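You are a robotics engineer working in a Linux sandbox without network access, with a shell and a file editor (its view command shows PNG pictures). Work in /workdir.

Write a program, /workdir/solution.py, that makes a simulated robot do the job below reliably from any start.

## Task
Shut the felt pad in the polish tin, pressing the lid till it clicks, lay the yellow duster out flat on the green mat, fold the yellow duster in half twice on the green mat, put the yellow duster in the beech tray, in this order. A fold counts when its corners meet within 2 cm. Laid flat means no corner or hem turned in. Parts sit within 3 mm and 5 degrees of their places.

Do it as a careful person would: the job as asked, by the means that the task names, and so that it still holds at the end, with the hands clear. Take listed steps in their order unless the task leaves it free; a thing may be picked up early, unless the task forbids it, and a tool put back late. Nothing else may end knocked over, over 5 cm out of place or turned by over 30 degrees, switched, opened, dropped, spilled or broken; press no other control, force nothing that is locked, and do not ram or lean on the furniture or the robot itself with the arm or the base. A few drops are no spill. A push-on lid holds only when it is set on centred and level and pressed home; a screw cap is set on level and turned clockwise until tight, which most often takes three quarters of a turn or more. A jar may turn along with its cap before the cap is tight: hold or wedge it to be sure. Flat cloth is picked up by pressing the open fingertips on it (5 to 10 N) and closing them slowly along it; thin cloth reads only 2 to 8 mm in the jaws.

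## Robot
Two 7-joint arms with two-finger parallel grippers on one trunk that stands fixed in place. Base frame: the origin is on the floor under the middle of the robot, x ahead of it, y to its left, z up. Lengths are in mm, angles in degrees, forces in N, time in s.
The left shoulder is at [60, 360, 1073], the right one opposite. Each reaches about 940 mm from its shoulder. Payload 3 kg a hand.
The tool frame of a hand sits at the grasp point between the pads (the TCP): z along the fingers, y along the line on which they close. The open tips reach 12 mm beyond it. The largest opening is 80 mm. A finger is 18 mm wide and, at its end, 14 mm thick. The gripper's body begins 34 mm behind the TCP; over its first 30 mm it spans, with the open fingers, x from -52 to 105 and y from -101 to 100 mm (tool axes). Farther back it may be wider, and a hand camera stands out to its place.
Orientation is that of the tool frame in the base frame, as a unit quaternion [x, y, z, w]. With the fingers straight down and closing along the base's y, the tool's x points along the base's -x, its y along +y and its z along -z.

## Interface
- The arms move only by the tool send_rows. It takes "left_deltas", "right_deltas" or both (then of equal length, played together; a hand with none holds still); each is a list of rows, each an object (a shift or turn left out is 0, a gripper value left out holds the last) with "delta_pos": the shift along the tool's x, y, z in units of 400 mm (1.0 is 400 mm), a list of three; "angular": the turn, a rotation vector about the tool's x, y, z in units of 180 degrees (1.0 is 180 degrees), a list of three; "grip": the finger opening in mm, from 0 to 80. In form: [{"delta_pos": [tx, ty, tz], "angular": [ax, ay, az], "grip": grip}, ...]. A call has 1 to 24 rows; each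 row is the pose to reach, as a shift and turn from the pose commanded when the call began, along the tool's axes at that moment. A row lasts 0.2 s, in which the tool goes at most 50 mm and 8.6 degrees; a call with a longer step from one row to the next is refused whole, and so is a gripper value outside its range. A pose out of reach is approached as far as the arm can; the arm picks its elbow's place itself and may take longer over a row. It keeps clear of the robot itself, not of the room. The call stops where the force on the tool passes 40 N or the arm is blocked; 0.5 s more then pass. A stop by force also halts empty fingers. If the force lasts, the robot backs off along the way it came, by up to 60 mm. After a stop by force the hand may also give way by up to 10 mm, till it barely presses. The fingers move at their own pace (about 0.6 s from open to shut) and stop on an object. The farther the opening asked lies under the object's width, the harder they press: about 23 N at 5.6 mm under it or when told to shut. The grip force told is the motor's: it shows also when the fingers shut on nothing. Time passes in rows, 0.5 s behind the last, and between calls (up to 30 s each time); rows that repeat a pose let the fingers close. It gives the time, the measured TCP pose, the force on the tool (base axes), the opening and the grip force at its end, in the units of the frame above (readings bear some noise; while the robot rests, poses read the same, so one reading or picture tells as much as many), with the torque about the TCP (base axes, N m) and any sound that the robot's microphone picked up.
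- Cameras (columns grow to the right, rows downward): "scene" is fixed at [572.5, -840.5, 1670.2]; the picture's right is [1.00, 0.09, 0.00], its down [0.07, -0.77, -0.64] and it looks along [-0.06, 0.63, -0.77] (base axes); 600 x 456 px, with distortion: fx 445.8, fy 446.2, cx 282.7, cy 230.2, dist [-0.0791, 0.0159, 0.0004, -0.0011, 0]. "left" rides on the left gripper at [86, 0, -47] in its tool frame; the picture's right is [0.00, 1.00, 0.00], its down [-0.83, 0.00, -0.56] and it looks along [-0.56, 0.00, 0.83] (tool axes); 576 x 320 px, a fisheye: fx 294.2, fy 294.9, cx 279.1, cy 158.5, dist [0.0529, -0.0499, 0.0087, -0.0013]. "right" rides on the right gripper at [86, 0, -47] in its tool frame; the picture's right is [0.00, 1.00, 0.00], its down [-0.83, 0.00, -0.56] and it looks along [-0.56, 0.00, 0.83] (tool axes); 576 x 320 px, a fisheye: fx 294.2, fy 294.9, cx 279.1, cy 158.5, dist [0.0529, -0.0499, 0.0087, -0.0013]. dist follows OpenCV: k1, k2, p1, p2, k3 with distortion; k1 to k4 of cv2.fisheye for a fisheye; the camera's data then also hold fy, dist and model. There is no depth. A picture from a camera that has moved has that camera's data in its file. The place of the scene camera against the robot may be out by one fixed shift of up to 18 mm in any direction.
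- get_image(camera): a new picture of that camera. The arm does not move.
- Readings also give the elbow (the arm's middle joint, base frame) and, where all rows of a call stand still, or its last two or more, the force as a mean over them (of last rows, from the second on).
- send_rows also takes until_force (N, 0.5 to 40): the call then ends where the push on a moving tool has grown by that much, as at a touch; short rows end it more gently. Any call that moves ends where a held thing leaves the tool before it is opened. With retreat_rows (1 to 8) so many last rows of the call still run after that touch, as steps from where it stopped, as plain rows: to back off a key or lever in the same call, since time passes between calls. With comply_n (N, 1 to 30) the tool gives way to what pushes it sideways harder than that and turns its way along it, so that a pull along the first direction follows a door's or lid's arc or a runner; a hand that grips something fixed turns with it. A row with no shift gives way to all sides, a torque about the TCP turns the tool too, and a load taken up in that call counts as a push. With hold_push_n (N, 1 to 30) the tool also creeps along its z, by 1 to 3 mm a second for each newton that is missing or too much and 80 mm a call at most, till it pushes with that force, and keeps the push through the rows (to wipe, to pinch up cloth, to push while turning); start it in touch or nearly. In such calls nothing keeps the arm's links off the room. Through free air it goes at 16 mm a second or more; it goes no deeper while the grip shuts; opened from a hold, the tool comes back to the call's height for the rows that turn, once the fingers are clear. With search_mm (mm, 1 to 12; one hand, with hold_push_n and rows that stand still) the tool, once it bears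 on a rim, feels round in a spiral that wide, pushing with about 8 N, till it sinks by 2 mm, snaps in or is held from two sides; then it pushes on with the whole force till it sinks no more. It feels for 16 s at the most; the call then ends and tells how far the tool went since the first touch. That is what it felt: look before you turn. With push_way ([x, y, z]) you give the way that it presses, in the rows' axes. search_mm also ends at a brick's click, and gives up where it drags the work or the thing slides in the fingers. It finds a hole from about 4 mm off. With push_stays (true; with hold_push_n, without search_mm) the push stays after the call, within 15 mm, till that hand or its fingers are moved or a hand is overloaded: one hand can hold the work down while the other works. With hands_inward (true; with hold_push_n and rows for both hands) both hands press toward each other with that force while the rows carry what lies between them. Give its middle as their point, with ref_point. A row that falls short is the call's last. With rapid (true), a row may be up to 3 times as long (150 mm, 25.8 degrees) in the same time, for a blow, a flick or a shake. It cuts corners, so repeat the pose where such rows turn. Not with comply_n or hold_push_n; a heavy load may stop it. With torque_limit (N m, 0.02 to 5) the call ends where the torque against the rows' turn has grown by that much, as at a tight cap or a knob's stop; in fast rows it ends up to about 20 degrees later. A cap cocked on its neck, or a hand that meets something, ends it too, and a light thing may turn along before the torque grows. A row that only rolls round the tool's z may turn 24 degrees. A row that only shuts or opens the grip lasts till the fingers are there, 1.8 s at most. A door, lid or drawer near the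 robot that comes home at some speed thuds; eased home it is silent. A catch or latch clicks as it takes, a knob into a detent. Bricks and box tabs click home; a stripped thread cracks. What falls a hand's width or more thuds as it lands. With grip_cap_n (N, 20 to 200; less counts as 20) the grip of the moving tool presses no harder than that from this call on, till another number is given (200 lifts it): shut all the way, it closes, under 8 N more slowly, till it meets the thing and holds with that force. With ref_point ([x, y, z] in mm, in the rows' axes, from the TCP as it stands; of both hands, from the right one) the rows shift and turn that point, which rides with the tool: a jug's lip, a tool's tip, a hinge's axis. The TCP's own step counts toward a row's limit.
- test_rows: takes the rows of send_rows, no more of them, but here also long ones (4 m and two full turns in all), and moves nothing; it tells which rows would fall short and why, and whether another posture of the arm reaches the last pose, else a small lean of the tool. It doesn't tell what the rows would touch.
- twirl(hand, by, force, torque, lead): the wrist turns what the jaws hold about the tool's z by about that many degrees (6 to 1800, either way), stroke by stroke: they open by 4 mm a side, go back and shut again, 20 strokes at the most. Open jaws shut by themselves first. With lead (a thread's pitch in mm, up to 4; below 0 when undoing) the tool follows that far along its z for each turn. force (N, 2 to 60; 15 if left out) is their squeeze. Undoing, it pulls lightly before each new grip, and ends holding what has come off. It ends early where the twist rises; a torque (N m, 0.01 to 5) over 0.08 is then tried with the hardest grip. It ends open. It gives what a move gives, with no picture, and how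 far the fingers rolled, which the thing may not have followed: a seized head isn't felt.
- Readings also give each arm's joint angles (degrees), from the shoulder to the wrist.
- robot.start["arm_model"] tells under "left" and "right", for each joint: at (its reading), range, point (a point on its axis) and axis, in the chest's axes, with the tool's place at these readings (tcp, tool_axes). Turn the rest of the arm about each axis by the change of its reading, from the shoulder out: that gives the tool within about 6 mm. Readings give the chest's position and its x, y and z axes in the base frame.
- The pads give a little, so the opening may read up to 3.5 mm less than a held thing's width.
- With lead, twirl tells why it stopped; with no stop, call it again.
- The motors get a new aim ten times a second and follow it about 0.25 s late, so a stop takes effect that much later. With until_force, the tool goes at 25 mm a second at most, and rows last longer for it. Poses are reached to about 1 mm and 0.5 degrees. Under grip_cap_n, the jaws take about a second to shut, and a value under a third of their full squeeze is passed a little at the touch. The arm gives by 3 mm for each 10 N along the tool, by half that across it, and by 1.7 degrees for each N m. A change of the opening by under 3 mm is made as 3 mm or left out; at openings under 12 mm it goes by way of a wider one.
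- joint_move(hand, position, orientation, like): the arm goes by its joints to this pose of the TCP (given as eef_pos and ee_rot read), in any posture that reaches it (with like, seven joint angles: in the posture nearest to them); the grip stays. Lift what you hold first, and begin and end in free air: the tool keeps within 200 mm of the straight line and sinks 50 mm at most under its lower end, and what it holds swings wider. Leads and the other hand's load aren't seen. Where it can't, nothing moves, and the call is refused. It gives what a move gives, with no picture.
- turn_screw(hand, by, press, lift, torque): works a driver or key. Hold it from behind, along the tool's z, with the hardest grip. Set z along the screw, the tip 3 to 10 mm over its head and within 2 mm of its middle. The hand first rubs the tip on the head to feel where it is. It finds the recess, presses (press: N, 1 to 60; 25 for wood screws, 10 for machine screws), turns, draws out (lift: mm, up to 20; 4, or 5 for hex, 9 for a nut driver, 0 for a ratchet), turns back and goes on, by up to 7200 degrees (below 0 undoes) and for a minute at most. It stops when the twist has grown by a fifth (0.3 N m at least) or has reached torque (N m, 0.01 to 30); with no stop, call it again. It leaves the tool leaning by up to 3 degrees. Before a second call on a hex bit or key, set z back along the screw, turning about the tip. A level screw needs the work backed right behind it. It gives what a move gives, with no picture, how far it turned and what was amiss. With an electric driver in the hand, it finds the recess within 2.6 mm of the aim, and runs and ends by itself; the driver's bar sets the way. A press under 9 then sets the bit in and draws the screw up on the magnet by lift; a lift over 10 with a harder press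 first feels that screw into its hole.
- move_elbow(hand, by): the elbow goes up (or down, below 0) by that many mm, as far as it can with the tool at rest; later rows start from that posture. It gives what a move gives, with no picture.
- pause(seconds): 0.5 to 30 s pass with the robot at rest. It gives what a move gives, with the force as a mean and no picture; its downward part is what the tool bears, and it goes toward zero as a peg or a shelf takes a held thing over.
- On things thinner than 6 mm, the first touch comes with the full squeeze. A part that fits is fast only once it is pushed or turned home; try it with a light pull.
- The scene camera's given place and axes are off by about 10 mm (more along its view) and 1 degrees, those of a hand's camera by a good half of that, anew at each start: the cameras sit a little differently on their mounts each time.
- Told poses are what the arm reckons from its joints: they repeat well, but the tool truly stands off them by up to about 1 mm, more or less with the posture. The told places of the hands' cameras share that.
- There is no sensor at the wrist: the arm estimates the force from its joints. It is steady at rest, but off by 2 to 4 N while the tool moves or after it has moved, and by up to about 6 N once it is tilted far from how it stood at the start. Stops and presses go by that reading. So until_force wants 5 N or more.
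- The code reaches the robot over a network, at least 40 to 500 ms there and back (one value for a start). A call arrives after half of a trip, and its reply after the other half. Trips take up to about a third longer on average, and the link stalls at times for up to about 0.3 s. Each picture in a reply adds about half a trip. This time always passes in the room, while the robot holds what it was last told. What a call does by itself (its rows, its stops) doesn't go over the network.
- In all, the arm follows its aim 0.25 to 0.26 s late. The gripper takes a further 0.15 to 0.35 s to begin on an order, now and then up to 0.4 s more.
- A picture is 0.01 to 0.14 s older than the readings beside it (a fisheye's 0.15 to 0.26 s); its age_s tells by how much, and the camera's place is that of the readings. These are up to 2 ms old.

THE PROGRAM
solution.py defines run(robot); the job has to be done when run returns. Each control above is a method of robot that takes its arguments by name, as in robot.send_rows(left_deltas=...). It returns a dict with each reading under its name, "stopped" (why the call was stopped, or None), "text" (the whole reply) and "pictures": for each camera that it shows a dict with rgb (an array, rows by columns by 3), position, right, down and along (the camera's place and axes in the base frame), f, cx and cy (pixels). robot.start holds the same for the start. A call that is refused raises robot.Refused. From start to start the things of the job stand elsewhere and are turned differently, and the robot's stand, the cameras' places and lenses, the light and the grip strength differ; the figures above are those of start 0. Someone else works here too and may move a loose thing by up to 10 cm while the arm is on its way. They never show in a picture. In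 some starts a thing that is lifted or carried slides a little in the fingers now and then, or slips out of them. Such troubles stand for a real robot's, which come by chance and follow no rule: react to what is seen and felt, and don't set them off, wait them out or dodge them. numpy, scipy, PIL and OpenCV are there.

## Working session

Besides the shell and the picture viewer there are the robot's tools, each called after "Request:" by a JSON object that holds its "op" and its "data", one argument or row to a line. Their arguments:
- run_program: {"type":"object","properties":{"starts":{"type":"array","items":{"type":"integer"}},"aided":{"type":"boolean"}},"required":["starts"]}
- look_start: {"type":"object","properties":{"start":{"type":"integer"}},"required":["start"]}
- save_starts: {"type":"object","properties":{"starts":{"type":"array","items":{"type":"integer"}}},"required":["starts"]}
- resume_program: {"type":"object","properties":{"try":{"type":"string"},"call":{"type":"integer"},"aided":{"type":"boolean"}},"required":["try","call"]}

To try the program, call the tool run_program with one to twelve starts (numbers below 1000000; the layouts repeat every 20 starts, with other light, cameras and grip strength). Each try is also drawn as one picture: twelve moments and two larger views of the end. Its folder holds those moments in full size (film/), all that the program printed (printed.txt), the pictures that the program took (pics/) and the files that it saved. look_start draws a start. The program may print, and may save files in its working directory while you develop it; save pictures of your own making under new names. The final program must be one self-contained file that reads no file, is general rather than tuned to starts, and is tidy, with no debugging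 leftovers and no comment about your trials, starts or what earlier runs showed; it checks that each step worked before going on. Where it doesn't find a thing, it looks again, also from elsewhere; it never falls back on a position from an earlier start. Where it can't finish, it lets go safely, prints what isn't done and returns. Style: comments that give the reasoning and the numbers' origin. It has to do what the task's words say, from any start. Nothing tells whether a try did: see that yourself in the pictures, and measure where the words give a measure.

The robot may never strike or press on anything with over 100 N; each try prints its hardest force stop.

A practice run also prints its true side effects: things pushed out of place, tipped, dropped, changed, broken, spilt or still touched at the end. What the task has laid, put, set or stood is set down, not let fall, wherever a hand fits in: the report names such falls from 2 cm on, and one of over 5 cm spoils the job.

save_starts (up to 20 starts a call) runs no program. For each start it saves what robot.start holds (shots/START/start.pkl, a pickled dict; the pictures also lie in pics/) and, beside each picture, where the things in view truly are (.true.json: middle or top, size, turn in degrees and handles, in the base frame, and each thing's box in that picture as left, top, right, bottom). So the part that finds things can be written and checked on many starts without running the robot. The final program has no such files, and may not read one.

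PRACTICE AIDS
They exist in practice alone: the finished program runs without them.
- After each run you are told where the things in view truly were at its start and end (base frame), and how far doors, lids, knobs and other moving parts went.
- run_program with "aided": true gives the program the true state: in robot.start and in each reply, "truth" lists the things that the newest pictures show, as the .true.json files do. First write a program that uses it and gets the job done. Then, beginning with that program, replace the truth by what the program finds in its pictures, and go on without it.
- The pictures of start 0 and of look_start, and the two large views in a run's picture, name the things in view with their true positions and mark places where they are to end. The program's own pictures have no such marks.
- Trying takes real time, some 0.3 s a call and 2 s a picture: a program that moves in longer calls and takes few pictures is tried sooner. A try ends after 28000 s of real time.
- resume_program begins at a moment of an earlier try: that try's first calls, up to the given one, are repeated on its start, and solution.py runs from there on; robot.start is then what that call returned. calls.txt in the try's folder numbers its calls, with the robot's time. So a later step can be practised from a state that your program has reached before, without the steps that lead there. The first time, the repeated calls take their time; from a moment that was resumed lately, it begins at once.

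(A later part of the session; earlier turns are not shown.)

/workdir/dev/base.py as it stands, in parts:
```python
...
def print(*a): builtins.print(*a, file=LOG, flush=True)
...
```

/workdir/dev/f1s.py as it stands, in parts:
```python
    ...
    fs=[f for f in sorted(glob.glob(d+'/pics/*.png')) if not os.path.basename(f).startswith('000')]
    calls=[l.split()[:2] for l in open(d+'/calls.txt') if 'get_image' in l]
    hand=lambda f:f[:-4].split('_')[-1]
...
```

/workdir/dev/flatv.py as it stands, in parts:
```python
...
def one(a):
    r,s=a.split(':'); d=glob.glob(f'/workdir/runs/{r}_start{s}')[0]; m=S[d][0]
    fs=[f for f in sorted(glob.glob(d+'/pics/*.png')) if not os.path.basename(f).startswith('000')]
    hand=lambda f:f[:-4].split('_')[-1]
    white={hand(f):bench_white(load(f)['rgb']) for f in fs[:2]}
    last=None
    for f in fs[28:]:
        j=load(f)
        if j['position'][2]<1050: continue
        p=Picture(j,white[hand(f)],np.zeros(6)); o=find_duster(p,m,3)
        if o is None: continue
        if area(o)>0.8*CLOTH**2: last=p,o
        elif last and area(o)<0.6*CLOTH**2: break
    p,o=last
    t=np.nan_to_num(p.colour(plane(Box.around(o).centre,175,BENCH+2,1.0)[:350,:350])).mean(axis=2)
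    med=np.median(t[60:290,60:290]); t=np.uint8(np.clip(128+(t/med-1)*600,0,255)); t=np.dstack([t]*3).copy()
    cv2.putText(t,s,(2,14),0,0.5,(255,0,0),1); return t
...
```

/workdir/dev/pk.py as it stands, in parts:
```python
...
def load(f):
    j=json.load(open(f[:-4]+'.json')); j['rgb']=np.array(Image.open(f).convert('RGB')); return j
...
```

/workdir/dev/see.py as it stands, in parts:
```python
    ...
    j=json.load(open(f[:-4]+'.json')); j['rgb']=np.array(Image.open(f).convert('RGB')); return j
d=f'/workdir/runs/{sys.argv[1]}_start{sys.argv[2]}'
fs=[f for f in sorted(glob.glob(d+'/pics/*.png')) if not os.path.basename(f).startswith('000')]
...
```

View /workdir/viz/a.png

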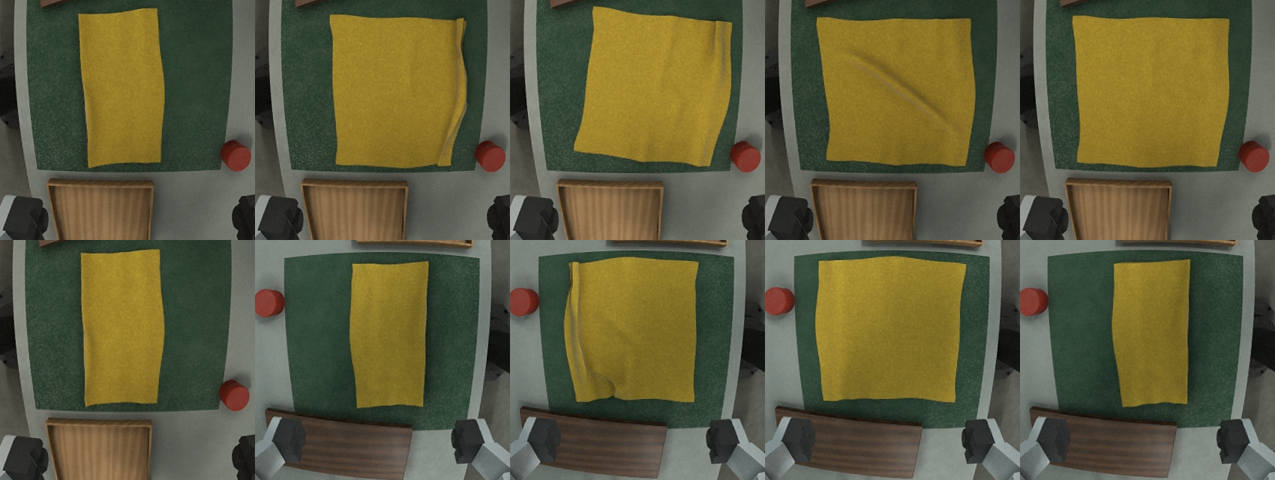

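Request:
{"op": "run_program", "data": {
  "starts": [398,399,400,401,402,403,404,405,406,407,408,409]
}}

```text
start 398: the program ran to its end; ended at 528 s after 336 calls; force stops 0; side effects: none; picture: runs/119_start398/film.png
truly, at the start (base frame, mm): polish tin middle [766.0, -279.0, 760.0], turned -110.0 degrees; felt pad middle [866.0, -291.0, 749.0], turned 103.0 degrees; red tin lid middle [770.0, -468.0, 748.0], turned -6.0 degrees; yellow duster middle [572.0, 242.0, 764.0], its own corners [[452.0, 180.0, 761.0], [408.0, 244.0, 743.0], [694.0, 307.0, 773.0], [745.0, 236.0, 761.0]], 37% lying open; green mat top [588.0, -50.0, 740.0], turned -90.0 degrees; beech tray top [537.0, -312.0, 746.0], turned -89.0 degrees; polished walnut board middle [618.0, 250.0, 750.0], turned -80.0 degrees; beech tray middle [537.0, -312.0, 753.0], turned -89.0 degrees; raised ash panel middle [613.0, 435.0, 808.0], turned -90.0 degrees; oak end rail middle [468.0, 410.0, 750.0], turned -91.0 degrees; raised ash panel middle [683.0, 435.0, 808.0], turned -90.0 degrees; oak double grooved rail middle [468.0, 480.0, 750.0], turned -88.0 degrees
truly, at the end (base frame, mm): polish tin middle [816.0, -259.0, 760.0], turned -105.0 degrees; red tin lid middle [816.0, -259.0, 778.0], turned -9.0 degrees; yellow duster middle [540.0, -316.0, 751.0], its own corners [[467.0, -389.0, 754.0], [462.0, -388.0, 752.0], [463.0, -387.0, 749.0], [463.0, -380.0, 747.0]], 27% lying open; green mat top [588.0, -50.0, 740.0], turned -90.0 degrees; beech tray top [538.0, -314.0, 746.0], turned -88.0 degrees; polished walnut board middle [618.0, 250.0, 750.0], turned -80.0 degrees; oak end rail middle [468.0, 410.0, 750.0], turned -91.0 degrees; raised ash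 panel middle [613.0, 435.0, 808.0], turned -90.0 degrees; beech tray middle [538.0, -314.0, 753.0], turned -88.0 degrees; raised ash panel middle [683.0, 435.0, 808.0], turned -90.0 degrees; oak double grooved rail middle [468.0, 480.0, 750.0], turned -88.0 degrees; oak end rail middle [468.0, 550.0, 750.0], turned -85.0 degrees
Done.

start 399: the program ran to its end; ended at 648 s after 380 calls; force stops 0; side effects: none; picture: runs/119_start399/film.png
truly, at the start (base frame, mm): polish tin middle [762.0, -146.0, 760.0], turned -77.0 degrees; felt pad middle [617.0, -244.0, 749.0], turned 105.0 degrees; red tin lid middle [609.0, -365.0, 748.0], turned -1.0 degrees; yellow duster middle [522.0, 332.0, 764.0], its own corners [[398.0, 279.0, 761.0], [357.0, 342.0, 741.0], [648.0, 390.0, 773.0], [694.0, 317.0, 761.0]], 36% lying open; green mat top [538.0, 50.0, 740.0], turned -90.0 degrees; beech tray top [443.0, -187.0, 746.0], turned -94.0 degrees; beech tray middle [443.0, -187.0, 753.0], turned -94.0 degrees; polished walnut board middle [586.0, 320.0, 750.0], turned -105.0 degrees; raised ash panel middle [563.0, 535.0, 808.0], turned -90.0 degrees; raised ash panel middle [633.0, 535.0, 808.0], turned -90.0 degrees; oak end rail middle [418.0, 510.0, 750.0], turned -91.0 degrees
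truly, at the end (base frame, mm): polish tin middle [763.0, -146.0, 760.0], turned -77.0 degrees; red tin lid middle [763.0, -146.0, 778.0], turned 0.0 degrees; yellow duster middle [564.0, -2.0, 745.0], its own corners [[393.0, -31.0, 745.0], [437.0, 156.0, 741.0], [726.0, 94.0, 742.0], [675.0, -69.0, 761.0]], 69% lying open; green mat top [538.0, 50.0, 740.0], turned -90.0 degrees; beech tray top [443.0, -188.0, 746.0], turned -94.0 degrees; polished walnut board middle [586.0, 320.0, 750.0], turned -105.0 degrees; raised ash panel middle [563.0, 535.0, 808.0], turned -90.0 degrees; oak end rail middle [418.0, 510.0, 750.0], turned -91.0 degrees; raised ash panel middle [633.0, 535.0, 808.0], turned -90.0 degrees; beech tray middle [443.0, -188.0, 753.0], turned -94.0 degrees; oak double grooved rail middle [418.0, 580.0, 750.0], turned -88.0 degrees; oak end rail middle [418.0, 650.0, 750.0], turned -85.0 degrees
Trying again: the lid is not in the jaws.
Stopped: the duster does not lie flat. Not done: lay the duster flat, fold it once, fold it again, put it in the tray, put back what was moved aside.

start 400: the program ran to its end; ended at 517 s after 325 calls; force stops 0; side effects: none; picture: runs/119_start400/film.png
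truly, at the start (base frame, mm): polish tin middle [829.0, -361.0, 760.0], turned -110.0 degrees; felt pad middle [713.0, -320.0, 749.0], turned -162.0 degrees; red tin lid middle [707.0, -504.0, 748.0], turned 170.0 degrees; yellow duster middle [519.0, 266.0, 761.0], its own corners [[399.0, 205.0, 761.0], [348.0, 266.0, 761.0], [641.0, 329.0, 749.0], [691.0, 262.0, 761.0]], 37% lying open; green mat top [538.0, -50.0, 740.0], turned -90.0 degrees; beech tray top [441.0, -396.0, 746.0], turned -89.0 degrees; polished walnut board middle [527.0, 191.0, 750.0], turned -87.0 degrees; raised ash panel middle [563.0, 435.0, 808.0], turned -90.0 degrees; raised ash panel middle [633.0, 435.0, 808.0], turned -90.0 degrees; beech tray middle [441.0, -396.0, 753.0], turned -89.0 degrees; oak end rail middle [418.0, 410.0, 750.0], turned -91.0 degrees
truly, at the end (base frame, mm): polish tin middle [830.0, -359.0, 760.0], turned -109.0 degrees; red tin lid middle [830.0, -359.0, 778.0], turned 174.0 degrees; yellow duster middle [446.0, -397.0, 751.0], its own corners [[371.0, -467.0, 754.0], [368.0, -467.0, 751.0], [367.0, -466.0, 749.0], [370.0, -460.0, 747.0]], 27% lying open; green mat top [538.0, -50.0, 740.0], turned -90.0 degrees; beech tray top [441.0, -396.0, 746.0], turned -89.0 degrees; polished walnut board middle [527.0, 191.0, 750.0], turned -87.0 degrees; raised ash panel middle [563.0, 435.0, 808.0], turned -90.0 degrees; oak end rail middle [418.0, 410.0, 750.0], turned -91.0 degrees; raised ash panel middle [633.0, 435.0, 808.0], turned -90.0 degrees; beech tray middle [441.0, -396.0, 753.0], turned -89.0 degrees; oak double grooved rail middle [418.0, 480.0, 750.0], turned -88.0 degrees
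Done.

start 401: the program ran to its end; ended at 533 s after 349 calls; force stops 0; side effects: none; picture: runs/119_start401/film.png
truly, at the start (base frame, mm): polish tin middle [684.0, -245.0, 760.0], turned 18.0 degrees; felt pad middle [670.0, -433.0, 749.0], turned -178.0 degrees; red tin lid middle [686.0, -353.0, 748.0], turned 117.0 degrees; yellow duster middle [523.0, 222.0, 765.0], its own corners [[390.0, 195.0, 761.0], [358.0, 269.0, 761.0], [658.0, 252.0, 774.0], [687.0, 171.0, 761.0]], 37% lying open; green mat top [488.0, 0.0, 740.0], turned -90.0 degrees; beech tray top [422.0, -323.0, 746.0], turned -76.0 degrees; beech tray middle [422.0, -323.0, 753.0], turned -76.0 degrees; polished walnut board middle [523.0, 222.0, 750.0], turned -103.0 degrees; raised ash panel middle [513.0, 485.0, 808.0], turned -90.0 degrees; raised ash panel middle [583.0, 485.0, 808.0], turned -90.0 degrees; oak end rail middle [368.0, 460.0, 750.0], turned -91.0 degrees
truly, at the end (base frame, mm): polish tin middle [687.0, -246.0, 760.0], turned 18.0 degrees; red tin lid middle [687.0, -246.0, 778.0], turned 126.0 degrees; yellow duster middle [423.0, -322.0, 751.0], its own corners [[369.0, -408.0, 753.0], [361.0, -409.0, 751.0], [363.0, -410.0, 748.0], [366.0, -401.0, 747.0]], 27% lying open; green mat top [488.0, 0.0, 740.0], turned -90.0 degrees; beech tray top [422.0, -324.0, 746.0], turned -76.0 degrees; polished walnut board middle [521.0, 247.0, 750.0], turned -97.0 degrees; raised ash panel middle [513.0, 485.0, 808.0], turned -90.0 degrees; beech tray middle [422.0, -324.0, 753.0], turned -76.0 degrees; raised ash panel middle [583.0, 485.0, 808.0], turned -90.0 degrees; oak end rail middle [368.0, 460.0, 750.0], turned -91.0 degrees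; oak double grooved rail middle [368.0, 530.0, 750.0], turned -88.0 degrees
Trying again: a move was stopped (stopped in row 4 (right hand): the held thing left the tool; the commanded pose is now the measured one).
Done.

start 402: the program ran to its end; ended at 541 s after 336 calls; force stops 0; side effects: none; picture: runs/119_start402/film.png
truly, at the start (base frame, mm): polish tin middle [648.0, -237.0, 760.0], turned -177.0 degrees; felt pad middle [789.0, -361.0, 749.0], turned 129.0 degrees; red tin lid middle [789.0, -214.0, 748.0], turned 75.0 degrees; yellow duster middle [517.0, 312.0, 758.0], its own corners [[400.0, 253.0, 743.0], [348.0, 319.0, 741.0], [640.0, 371.0, 746.0], [684.0, 299.0, 744.0]], 36% lying open; green mat top [538.0, 0.0, 740.0], turned -90.0 degrees; beech tray top [462.0, -288.0, 746.0], turned -80.0 degrees; beech tray middle [462.0, -288.0, 753.0], turned -80.0 degrees; polished walnut board middle [607.0, 222.0, 750.0], turned -108.0 degrees; raised ash panel middle [563.0, 485.0, 808.0], turned -90.0 degrees; raised ash panel middle [633.0, 485.0, 808.0], turned -90.0 degrees; oak end rail middle [418.0, 460.0, 750.0], turned -91.0 degrees
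truly, at the end (base frame, mm): polish tin middle [648.0, -237.0, 760.0], turned -177.0 degrees; red tin lid middle [648.0, -237.0, 778.0], turned 76.0 degrees; yellow duster middle [462.0, -289.0, 751.0], its own corners [[399.0, -368.0, 753.0], [394.0, -369.0, 751.0], [394.0, -373.0, 749.0], [398.0, -367.0, 747.0]], 27% lying open; green mat top [538.0, 0.0, 740.0], turned -90.0 degrees; beech tray top [461.0, -288.0, 746.0], turned -80.0 degrees; polished walnut board middle [608.0, 255.0, 750.0], turned -100.0 degrees; raised ash panel middle [563.0, 485.0, 808.0], turned -90.0 degrees; oak end rail middle [418.0, 460.0, 750.0], turned -91.0 degrees; raised ash panel middle [633.0, 485.0, 808.0], turned -90.0 degrees; beech tray middle [461.0, -288.0, 753.0], turned -80.0 degrees; oak double grooved rail middle [418.0, 530.0, 750.0], turned -88.0 degrees
Done.

start 403: the program ran to its end; ended at 531 s after 333 calls; force stops 0; side effects: none; picture: runs/119_start403/film.png
truly, at the start (base frame, mm): polish tin middle [797.0, -227.0, 760.0], turned -96.0 degrees; felt pad middle [684.0, -434.0, 749.0], turned 109.0 degrees; red tin lid middle [732.0, -544.0, 748.0], turned -136.0 degrees; yellow duster middle [570.0, 139.0, 765.0], its own corners [[476.0, 42.0, 761.0], [407.0, 86.0, 761.0], [666.0, 239.0, 774.0], [735.0, 188.0, 761.0]], 38% lying open; green mat top [538.0, -100.0, 740.0], turned -90.0 degrees; beech tray top [509.0, -421.0, 746.0], turned -93.0 degrees; beech tray middle [509.0, -421.0, 753.0], turned -93.0 degrees; polished walnut board middle [570.0, 139.0, 750.0], turned -69.0 degrees
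truly, at the end (base frame, mm): polish tin middle [798.0, -227.0, 760.0], turned -97.0 degrees; red tin lid middle [798.0, -227.0, 778.0], turned -142.0 degrees; yellow duster middle [509.0, -420.0, 751.0], its own corners [[434.0, -490.0, 752.0], [431.0, -489.0, 750.0], [432.0, -492.0, 749.0], [434.0, -483.0, 747.0]], 26% lying open; green mat top [538.0, -100.0, 740.0], turned -90.0 degrees; beech tray top [511.0, -421.0, 746.0], turned -93.0 degrees; polished walnut board middle [568.0, 165.0, 750.0], turned -76.0 degrees; raised ash panel middle [563.0, 385.0, 808.0], turned -90.0 degrees; oak end rail middle [418.0, 360.0, 750.0], turned -91.0 degrees; raised ash panel middle [633.0, 385.0, 808.0], turned -90.0 degrees; beech tray middle [511.0, -421.0, 753.0], turned -93.0 degrees; oak double grooved rail middle [418.0, 430.0, 750.0], turned -88.0 degrees
Done.

start 404: the program ran to its end; ended at 551 s after 354 calls; force stops 0; side effects: none; picture: runs/119_start404/film.png
truly, at the start (base frame, mm): polish tin middle [816.0, -485.0, 760.0], turned -64.0 degrees; felt pad middle [892.0, -272.0, 749.0], turned 143.0 degrees; red tin lid middle [689.0, -585.0, 748.0], turned 69.0 degrees; yellow duster middle [569.0, 218.0, 755.0], its own corners [[449.0, 163.0, 741.0], [399.0, 227.0, 741.0], [692.0, 274.0, 743.0], [737.0, 204.0, 753.0]], 38% lying open; green mat top [588.0, -100.0, 740.0], turned -90.0 degrees; beech tray top [566.0, -324.0, 746.0], turned -69.0 degrees; beech tray middle [566.0, -324.0, 753.0], turned -69.0 degrees; polished walnut board middle [705.0, 117.0, 750.0], turned -109.0 degrees; oak end rail middle [468.0, 360.0, 750.0], turned -91.0 degrees
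truly, at the end (base frame, mm): polish tin middle [817.0, -487.0, 760.0], turned -64.0 degrees; red tin lid middle [817.0, -487.0, 778.0], turned 69.0 degrees; yellow duster middle [566.0, -326.0, 751.0], its own corners [[521.0, -417.0, 752.0], [517.0, -418.0, 751.0], [517.0, -422.0, 749.0], [520.0, -416.0, 747.0]], 28% lying open; green mat top [588.0, -100.0, 740.0], turned -90.0 degrees; beech tray top [566.0, -324.0, 746.0], turned -69.0 degrees; raised ash panel middle [613.0, 385.0, 808.0], turned -90.0 degrees; oak end rail middle [468.0, 360.0, 750.0], turned -91.0 degrees; polished walnut board middle [705.0, 155.0, 750.0], turned -100.0 degrees; raised ash panel middle [683.0, 385.0, 808.0], turned -90.0 degrees; oak double grooved rail middle [468.0, 430.0, 750.0], turned -88.0 degrees; beech tray middle [566.0, -324.0, 753.0], turned -69.0 degrees; oak end rail middle [468.0, 500.0, 750.0], turned -85.0 degrees
Done.

start 405: the program ran to its end; ended at 540 s after 344 calls; force stops 0; side effects: none; picture: runs/119_start405/film.png
truly, at the start (base frame, mm): polish tin middle [670.0, -219.0, 760.0], turned 33.0 degrees; felt pad middle [609.0, -334.0, 749.0], turned -135.0 degrees; red tin lid middle [762.0, -253.0, 748.0], turned 176.0 degrees; yellow duster middle [522.0, 335.0, 763.0], its own corners [[397.0, 284.0, 761.0], [358.0, 348.0, 741.0], [649.0, 390.0, 774.0], [693.0, 316.0, 761.0]], 37% lying open; green mat top [538.0, 50.0, 740.0], turned -90.0 degrees; beech tray top [443.0, -268.0, 746.0], turned -88.0 degrees; polished walnut board middle [588.0, 302.0, 750.0], turned -75.0 degrees; raised ash panel middle [563.0, 535.0, 808.0], turned -90.0 degrees; raised ash panel middle [633.0, 535.0, 808.0], turned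 -90.0 degrees; oak end rail middle [418.0, 510.0, 750.0], turned -91.0 degrees
truly, at the end (base frame, mm): polish tin middle [670.0, -219.0, 760.0], turned 33.0 degrees; red tin lid middle [670.0, -219.0, 778.0], turned 179.0 degrees; yellow duster middle [445.0, -268.0, 751.0], its own corners [[374.0, -341.0, 753.0], [370.0, -341.0, 752.0], [368.0, -341.0, 747.0], [370.0, -335.0, 747.0]], 27% lying open; green mat top [538.0, 50.0, 740.0], turned -90.0 degrees; beech tray top [444.0, -269.0, 746.0], turned -88.0 degrees; polished walnut board middle [587.0, 313.0, 750.0], turned -78.0 degrees; raised ash panel middle [563.0, 535.0, 808.0], turned -90.0 degrees; beech tray middle [444.0, -269.0, 753.0], turned -88.0 degrees; oak end rail middle [418.0, 510.0, 750.0], turned -91.0 degrees; raised ash panel middle [633.0, 535.0, 808.0], turned -90.0 degrees; oak double grooved rail middle [418.0, 580.0, 750.0], turned -88.0 degrees
Done.

start 406: the program ran to its end; ended at 597 s after 377 calls; force stops 0; side effects: none; picture: runs/119_start406/film.png
truly, at the start (base frame, mm): polish tin middle [787.0, -346.0, 760.0], turned 105.0 degrees; felt pad middle [702.0, -526.0, 749.0], turned -6.0 degrees; red tin lid middle [543.0, -532.0, 748.0], turned 169.0 degrees; yellow duster middle [516.0, 184.0, 765.0], its own corners [[393.0, 129.0, 761.0], [346.0, 195.0, 761.0], [642.0, 242.0, 773.0], [688.0, 169.0, 761.0]], 37% lying open; green mat top [538.0, -100.0, 740.0], turned -90.0 degrees; beech tray top [520.0, -327.0, 746.0], turned -94.0 degrees; beech tray middle [520.0, -327.0, 753.0], turned -94.0 degrees; polished walnut board middle [509.0, 154.0, 750.0], turned -97.0 degrees
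truly, at the end (base frame, mm): polish tin middle [788.0, -345.0, 760.0], turned 105.0 degrees; red tin lid middle [788.0, -345.0, 778.0], turned -174.0 degrees; yellow duster middle [519.0, -328.0, 751.0], its own corners [[439.0, -393.0, 752.0], [435.0, -390.0, 750.0], [433.0, -391.0, 749.0], [438.0, -386.0, 747.0]], 27% lying open; green mat top [538.0, -100.0, 740.0], turned -90.0 degrees; beech tray top [519.0, -326.0, 746.0], turned -94.0 degrees; polished walnut board middle [509.0, 154.0, 750.0], turned -97.0 degrees; raised ash panel middle [563.0, 385.0, 808.0], turned -90.0 degrees; oak end rail middle [418.0, 360.0, 750.0], turned -91.0 degrees; raised ash panel middle [633.0, 385.0, 808.0], turned -90.0 degrees; oak double grooved rail middle [418.0, 430.0, 750.0], turned -88.0 degrees; beech tray middle [519.0, -326.0, 753.0], turned -94.0 degrees; oak end rail middle [418.0, 500.0, 750.0], turned -85.0 degrees
Trying again: the lid is not in the jaws.
Done.

start 407: the program ran to its end; ended at 536 s after 326 calls; force stops 0; side effects: none; picture: runs/119_start407/film.png
truly, at the start (base frame, mm): polish tin middle [642.0, -272.0, 760.0], turned -67.0 degrees; felt pad middle [783.0, -170.0, 749.0], turned 77.0 degrees; red tin lid middle [829.0, -428.0, 748.0], turned -153.0 degrees; yellow duster middle [524.0, 241.0, 765.0], its own corners [[401.0, 184.0, 761.0], [354.0, 247.0, 759.0], [649.0, 301.0, 774.0], [696.0, 228.0, 761.0]], 37% lying open; green mat top [538.0, -50.0, 740.0], turned -90.0 degrees; beech tray top [449.0, -333.0, 746.0], turned -82.0 degrees; polished walnut board middle [555.0, 231.0, 750.0], turned -93.0 degrees; beech tray middle [449.0, -333.0, 753.0], turned -82.0 degrees; raised ash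 panel middle [563.0, 435.0, 808.0], turned -90.0 degrees; raised ash panel middle [633.0, 435.0, 808.0], turned -90.0 degrees; oak end rail middle [418.0, 410.0, 750.0], turned -91.0 degrees; oak double grooved rail middle [418.0, 480.0, 750.0], turned -88.0 degrees
truly, at the end (base frame, mm): polish tin middle [644.0, -274.0, 760.0], turned -66.0 degrees; red tin lid middle [644.0, -274.0, 778.0], turned -146.0 degrees; yellow duster middle [448.0, -332.0, 751.0], its own corners [[388.0, -416.0, 751.0], [383.0, -416.0, 750.0], [386.0, -416.0, 748.0], [386.0, -407.0, 747.0]], 27% lying open; green mat top [538.0, -50.0, 740.0], turned -90.0 degrees; beech tray top [448.0, -334.0, 746.0], turned -82.0 degrees; polished walnut board middle [555.0, 231.0, 750.0], turned -93.0 degrees; raised ash panel middle [563.0, 435.0, 808.0], turned -90.0 degrees; oak end rail middle [418.0, 410.0, 750.0], turned -91.0 degrees; raised ash panel middle [633.0, 435.0, 808.0], turned -90.0 degrees; beech tray middle [448.0, -334.0, 753.0], turned -82.0 degrees; oak double grooved rail middle [418.0, 480.0, 750.0], turned -88.0 degrees; oak end rail middle [418.0, 550.0, 750.0], turned -85.0 degrees
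Done.

start 408: the program ran to its end; ended at 517 s after 350 calls; force stops 0; side effects: none; picture: runs/119_start408/film.png
truly, at the start (base frame, mm): polish tin middle [658.0, -255.0, 760.0], turned 92.0 degrees; felt pad middle [835.0, -171.0, 749.0], turned -136.0 degrees; red tin lid middle [684.0, -372.0, 748.0], turned 119.0 degrees; yellow duster middle [527.0, 341.0, 765.0], its own corners [[409.0, 275.0, 761.0], [357.0, 336.0, 760.0], [647.0, 410.0, 774.0], [700.0, 341.0, 761.0]], 37% lying open; green mat top [538.0, 50.0, 740.0], turned -90.0 degrees; beech tray top [474.0, -224.0, 746.0], turned -101.0 degrees; beech tray middle [474.0, -224.0, 753.0], turned -101.0 degrees; polished walnut board middle [559.0, 340.0, 750.0], turned -97.0 degrees
truly, at the end (base frame, mm): polish tin middle [659.0, -254.0, 760.0], turned 92.0 degrees; red tin lid middle [659.0, -254.0, 778.0], turned 119.0 degrees; yellow duster middle [473.0, -223.0, 751.0], its own corners [[390.0, -285.0, 753.0], [384.0, -282.0, 753.0], [387.0, -283.0, 751.0], [392.0, -279.0, 748.0]], 27% lying open; green mat top [538.0, 50.0, 740.0], turned -90.0 degrees; beech tray top [474.0, -225.0, 746.0], turned -101.0 degrees; polished walnut board middle [559.0, 340.0, 750.0], turned -97.0 degrees; raised ash panel middle [563.0, 535.0, 808.0], turned -90.0 degrees; oak end rail middle [418.0, 510.0, 750.0], turned -91.0 degrees; raised ash panel middle [633.0, 535.0, 808.0], turned -90.0 degrees; beech tray middle [474.0, -225.0, 753.0], turned -101.0 degrees; oak double grooved rail middle [418.0, 580.0, 750.0], turned -88.0 degrees
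Done.

start 409: the program ran to its end; ended at 636 s after 339 calls; force stops 0; side effects: none; picture: runs/119_start409/film.png
truly, at the start (base frame, mm): polish tin middle [825.0, -203.0, 760.0], turned 124.0 degrees; felt pad middle [878.0, -327.0, 749.0], turned 42.0 degrees; red tin lid middle [808.0, -504.0, 748.0], turned -78.0 degrees; yellow duster middle [567.0, 180.0, 759.0], its own corners [[451.0, 122.0, 741.0], [397.0, 184.0, 741.0], [690.0, 242.0, 772.0], [739.0, 171.0, 761.0]], 37% lying open; green mat top [588.0, -100.0, 740.0], turned -90.0 degrees; beech tray top [521.0, -360.0, 746.0], turned -72.0 degrees; beech tray middle [521.0, -360.0, 753.0], turned -72.0 degrees; polished walnut board middle [701.0, 149.0, 750.0], turned -95.0 degrees; raised ash panel middle [613.0, 385.0, 808.0], turned -90.0 degrees; raised ash panel middle [683.0, 385.0, 808.0], turned -90.0 degrees; oak end rail middle [468.0, 360.0, 750.0], turned -91.0 degrees
truly, at the end (base frame, mm): polish tin middle [826.0, -203.0, 760.0], turned 124.0 degrees; red tin lid middle [826.0, -203.0, 778.0], turned -77.0 degrees; yellow duster middle [525.0, -362.0, 751.0], its own corners [[477.0, -460.0, 750.0], [469.0, -461.0, 749.0], [479.0, -449.0, 748.0], [482.0, -444.0, 747.0]], 27% lying open; green mat top [588.0, -100.0, 740.0], turned -90.0 degrees; beech tray top [520.0, -360.0, 746.0], turned -72.0 degrees; polished walnut board middle [701.0, 149.0, 750.0], turned -95.0 degrees; oak end rail middle [468.0, 360.0, 750.0], turned -91.0 degrees; raised ash panel middle [613.0, 385.0, 808.0], turned -90.0 degrees; beech tray middle [520.0, -360.0, 753.0], turned -72.0 degrees; raised ash panel middle [683.0, 385.0, 808.0], turned -90.0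 degrees; oak double grooved rail middle [468.0, 430.0, 750.0], turned -88.0 degrees
Trying again: the pad is out of reach.
Done.
```

View /workdir/runs/119_start399/film.png

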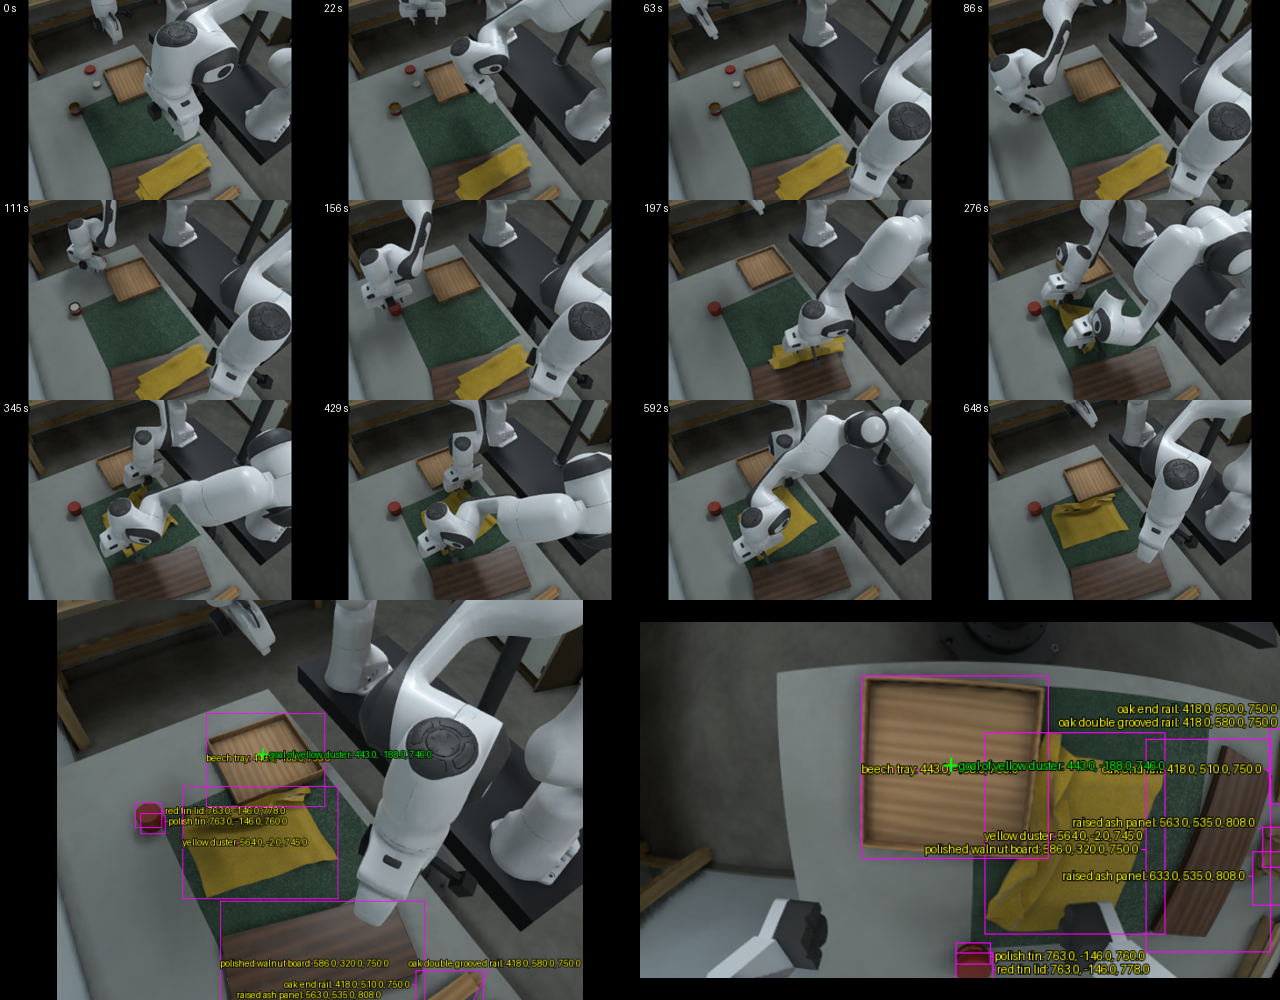

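```bash
cd /workdir && cat > dev/late.py <<'P'
"""python dev/late.py RUN START [first [count]] : the program's pictures with their call numbers"""
import sys,glob,os,cv2,numpy as np
from PIL import Image
d=f'/workdir/runs/{sys.argv[1]}_start{sys.argv[2]}'; first=int(sys.argv[3]); n=int(sys.argv[4])
fs=[f for f in sorted(glob.glob(d+'/pics/*.png')) if not os.path.basename(f).startswith('000')]
calls=[l.split()[:2] for l in open(d+'/calls.txt') if 'get_image' in l]
T=[]
for f,c in list(zip(fs,calls)):
    if int(c[0])<first: continue
    t=np.array(Image.open(f).convert('RGB'))[:,100:470].copy(); cv2.putText(t,f'c{c[0]} {c[1]}s',(2,16),0,0.6,(255,0,0),2); T.append(t)
T=T[:n]
while len(T)%5: T.append(T[0]*0)
im=Image.fromarray(np.vstack([np.hstack(T[k:k+5]) for k in range(0,len(T),5)])); im.resize((im.width*4//5,im.height*4//5)).save('/workdir/viz/a.png')
P
python dev/late.py 119 399 130 20
```

```text
(no output)
```

View /workdir/viz/a.png

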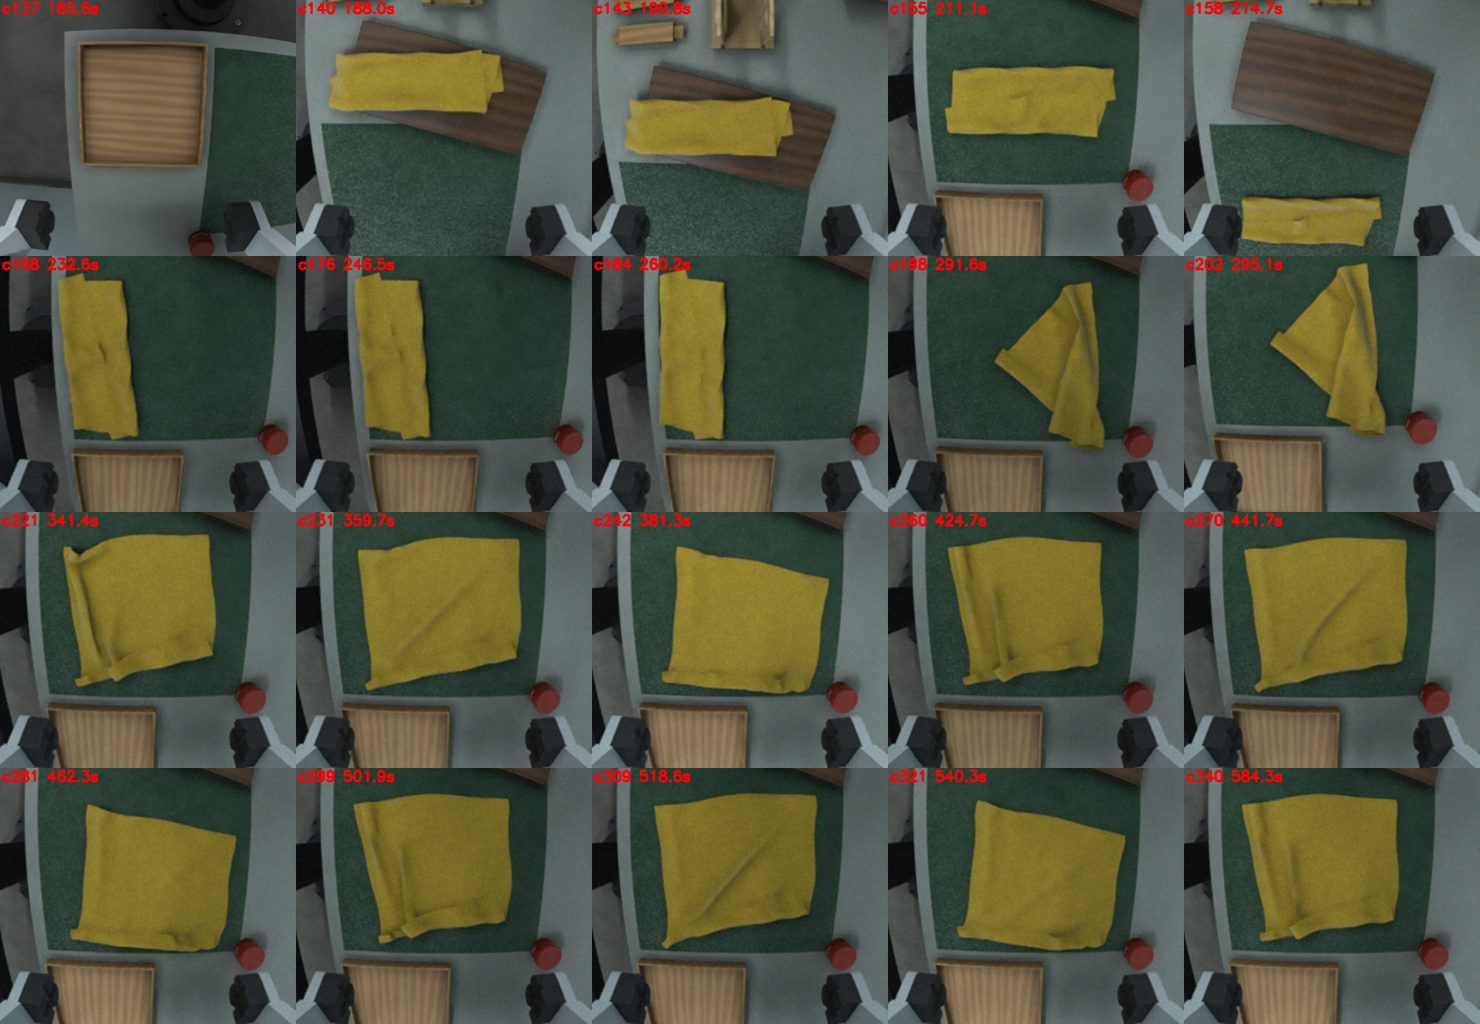

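```bash
cd /workdir && python dev/pk.py 119:409 102:389 119:404 119:398; ls dev | tr '\n' ' '; sed -n 129,177p fin/d_job.py; sed -n 385,430p fin/d_job.py; python - <<'P'
import pickle
S=pickle.load(open('/workdir/dev/f1.pk','rb'))
print({k:(type(v).__name__) for k,v in list(S.values())[0].items()})
P
```

```text
audit.py base.py cam.py col.py dls.py dls2.py drawlay.py e1.py e10.py e11.py e12.py e13.py e14.py e15.py e16.py e17.py e2.py e3.py e4.py e5.py e6.py e7.py e8.py e9.py ed.py f1.pk f1.sh f1s.py first.sh flatv.py hk.py ik.py kv.sh late.py layouts.py ld.py lib1.py lib2.py lib3.py lib4.py lib5.py lr.py lr4.sh mk.sh mont.py mp.py pk.py q.py raw.py rep.py res.py see.py seq.sh shim.py st.pk st.py st2.py t1.py t10.py t11.py t12.py t13.py t14.py t15.py t16.py t17.py t18.py t19.py t2.py t20.py t21.py t22.py t3.py t30.py t31.py t32.py t33.py t4.py t40.py t5.py t6.py t7.py t8.py t9.py top.py tv.py v.py var.py var_flat.py var_pinch.py x1.py x2.py x3.py x4.py zoom.py zs.py     def survey(self):
        """Find the mat, calibrate both cameras on it, and find the bench's near edge."""
        for shift in (0, 100 * Y, -100 * X - 100 * Y):
            self.arms.move({hand: Aim(np.array([560, 280 * SIDE[hand], BENCH + 390]) + shift, 0, pitch=30, grip=80)
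                            for hand in HANDS}, within=20)
            pictures = [(hand, self.look(hand)) for hand in HANDS]
            mat = find_mat([picture for _, picture in pictures], 550 * X, 450)
            if mat is None:
                continue
            for hand in HANDS:
                for forward, high, yaw, pitch in ((0, 300, 80, 20), (170, 160, 0, 20), (-130, 160, 0, 20),
                                                  (-150, 150, -90, 10), (0, 370, -90, 20)):
                    aim = Aim(mat.centre + [forward, 0, BENCH + high], yaw * SIDE[hand], pitch=pitch)
                    pictures.append((hand, self.view(hand, aim)))
            mount, self.mat, miss = calibrate(pictures, mat)
            self.edge = find_bench_edge([picture for _, picture in pictures], self.mat)
            if miss < 0.6 and self.edge is not None:
                self.mount = mount
                return
        raise Unfinished('the mat and the edge of the bench could not be made out')

    def see_tray(self):
        near = self.tray.centre if self.tray else self.mat.centre + [-50, -280, 0]
        self.tray = self.search('the tray', 'right', self.overhead(near, 0), lambda picture: find_tray(picture, near))
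        return self.tray

    def see_board(self):
        near = self.mat.centre + [40, 240, 0]
        return self.search('the board', 'left', self.overhead(near, -90), lambda picture: find_board(picture, near))

    def see_duster(self, near, high=2.0):
        """The whole outline of the duster, seen by whichever hand gets above it."""
        for _ in range(4):
            # Near the trunk the arms are cramped, and the pictures are wide enough along x.
            spot = np.array([max(near[0], self.mat.centre[0] - 60), near[1], 0])
            hand = 'left' if spare_reach('left', self.overhead(spot, -90)[0]) > 25 else 'right'

            def finder(picture):
                outline = find_duster(picture, near, high)
                return None if outline is None else (outline, picture)
            outline, picture = self.search('the duster', hand, self.overhead(spot, -90 * SIDE[hand]), finder)
            near = Box.around(outline).centre
            if picture.in_plain_view(near + (outline - near) * 1.04 + (BENCH + high) * Z):
                break
        self.outline = outline
        return outline

    # ------------------------------------------------------------ the tin

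    def make_room(self):
        """Board and tray overlap the mat. Choose a lane for the duster between them and clear its right side.

        The duster sweeps 175 mm to either side of the lane. Within these bounds of the lane it lies wholly
        on the mat, and the board need never be pushed by more than the 5 cm that are allowed."""
        board = self.see_board()
        self.lane = self.mat.centre + np.clip(board.corners()[:, 1].min() - self.mat.centre[1] - 175, -30, 15) * Y
        # A wrist gets stuck within 230 mm of its shoulder, so hems are hooked as near the robot's middle as lane and mat allow.
        self.hem_line = np.clip(20, self.lane[1] - 25, min(self.lane[1] + 85, self.mat.centre[1] + 115))
        tray, tin = self.see_tray(), self.places['tin']
        swept = Box(self.lane, 0, 350, 330)
        for spot in [tin] + [tin + far * heading(way) for far in range(20, 201, 20) for way in (-90, -45, 0)]:
            clear = swept.gap(spot) > LID_RADIUS and (spot is tin or (
                tray.gap(spot) > 60 and self.grasp_at('tin', spot, GRASPS['tin'], 0) and spot[1] > self.mat.centre[1] - 460))
            moves = clear and self.plan_tray_moves(tray, spot)
            if moves:
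                break
        else:
            raise Unfinished('there is no room for the duster')
        out, *self.tray_moves = moves
        if spot is not tin:
            self.tin_home = tin
            self.carry_tin(spot)
        if out:
            self.tray_way_home = out[-2::-1] + [tray]
            self.slide_tray(out)

    def put_back(self):
        if self.tray_way_home:
            route, self.tray_way_home = self.tray_way_home, []
            self.slide_tray(route)
        if self.tin_home is not None:
            place, self.tin_home = self.tin_home, None
            self.carry_tin(place)

    def push_board(self):
        """Nudge the board's nearer end out of the lane with shut fingers. It mostly turns, so its middle moves little."""
        board = self.see_board()
        need = self.lane[1] + 175 - board.corners()[:, 1].min()
        if need > 5:
            along = -np.sign(board.angle) * (140 if abs(board.angle) > 8 else 60)
            spot = board.centre - BOARD[1] / 2 * board.across + along * board.along + (BENCH + TIP + 7) * Z
            start = Aim(spot - 30 * board.across, board.angle - 180, pitch=20, grip=0)     # leaning, to reach a far end
            # The corner moves a sixth more than the spot that is pushed.
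            end = start._replace(at=spot + (0.85 * need - FINGER) * board.across)
            self.arms.move({'left': start.shifted(90 * Z)}, {'left': start})
{'white': 'dict', 'mount': 'dict', 'mat': 'tuple', 'edge': 'float', 'lane': 'ndarray', 'outline': 'ndarray', 'hem_line': 'float64'}
```

View /workdir/viz/a.png

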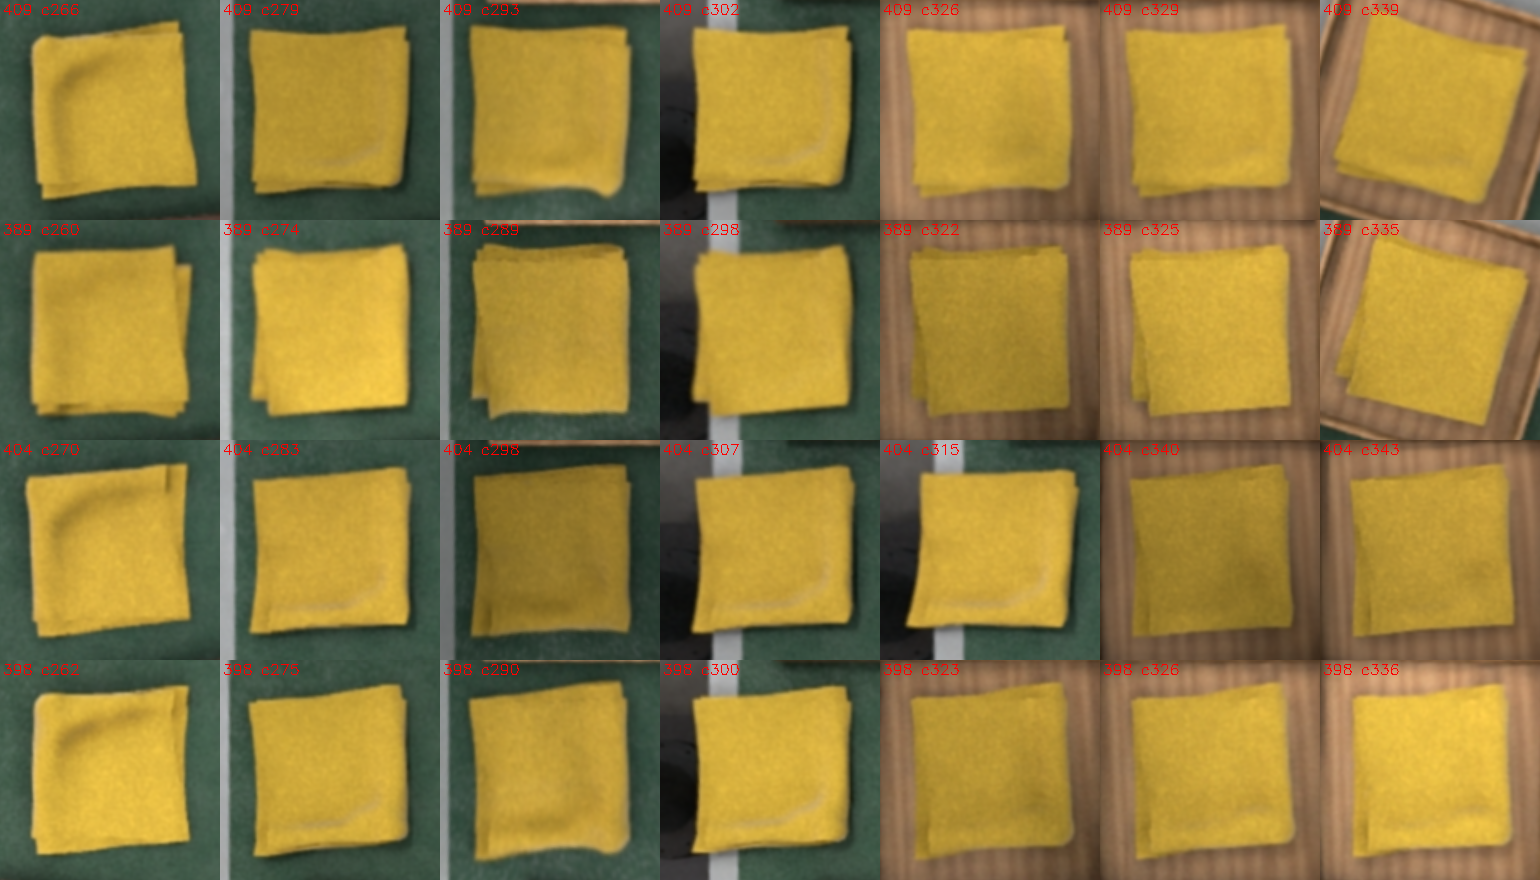

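```bash
cd /workdir && cat dev/hk.py | head -40; python dev/hk.py 119:409 102:389 119:404 119:398
```

```text
"""python dev/hk.py RUN:START ... : the half-folded duster, rectified, in each picture that shows it whole"""
import sys,glob,json,os,cv2,numpy as np
from PIL import Image
exec(open('/workdir/final_v100.py').read())
def load(f):
    j=json.load(open(f[:-4]+'.json')); j['rgb']=np.array(Image.open(f).convert('RGB')); return j
rows=[]
for a in sys.argv[1:]:
    r,s=a.split(':'); d=f'/workdir/runs/{r}_start{s}'
    fs=[f for f in sorted(glob.glob(d+'/pics/*.png')) if not os.path.basename(f).startswith('000')]
    calls=[l.split()[:2] for l in open(d+'/calls.txt') if 'get_image' in l]
    hand=lambda f:f[:-4].split('_')[-1]
    white={hand(f):bench_white(load(f)['rgb']) for f in fs[:2]}
    pics=[(hand(f),Picture(load(f),white[hand(f)],np.zeros(6))) for f in fs[:12]]
    mount,mat,miss=calibrate(pics,find_mat([p for _,p in pics[:2]],550*X,450))
    tiles=[]; seen=False
    for k in range(28,len(fs)):
        f=fs[k]; j=load(f)
        if j['position'][2]<1050: continue
        p=Picture(j,white[hand(f)],mount[hand(f)])
        o=find_duster(p,flat(j['position'])+0*X,4)
        if o is None: continue
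        A=area(o)/CLOTH**2; seen|=A>0.95
        if not seen or not 0.42<A<0.6: continue
        t=np.uint8(np.clip(np.nan_to_num(p.colour(plane(Box.around(o).centre,175,BENCH+4,1.0)[:350,:350]))*1.3,0,255)).copy()
        cv2.putText(t,f'{s} c{calls[k][0]}',(2,14),0,0.5,(255,0,0),1); tiles.append(t)
        print(s,calls[k][0],np.int_(corners_of(o)[:,:2]).tolist(), round(Box.around(o).angle,1))
    tiles=tiles[:4]
    while len(tiles)<4: tiles.append(np.zeros((350,350,3),np.uint8))
    rows.append(np.hstack(tiles))
Image.fromarray(np.vstack(rows)).save('/workdir/viz/a.png')
409 216 [[495, -280], [650, -277], [650, 33], [500, 31]] -0.6
409 228 [[421, -127], [735, -127], [727, 27], [418, 24]] 0.0
409 237 [[337, -123], [655, -120], [644, 33], [331, 31]] 0.3
389 214 [[500, -282], [635, -284], [635, 33], [491, 24]] 1.0
389 225 [[418, -118], [724, -117], [729, 23], [409, 28]] 0.3
389 233 [[343, -119], [653, -111], [655, 26], [331, 31]] 1.0
404 221 [[490, -281], [643, -279], [646, 29], [497, 29]] -1.5
404 233 [[421, -127], [733, -129], [727, 24], [418, 22]] -0.3
404 242 [[338, -126], [654, -124], [644, 29], [332, 26]] 0.3
398 214 [[497, -191], [650, -184], [645, 124], [500, 118]] -0.6
398 225 [[425, -63], [734, -62], [725, 92], [416, 83]] 0.0
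398 234 [[341, -61], [654, -58], [644, 96], [333, 90]] 0.3
```

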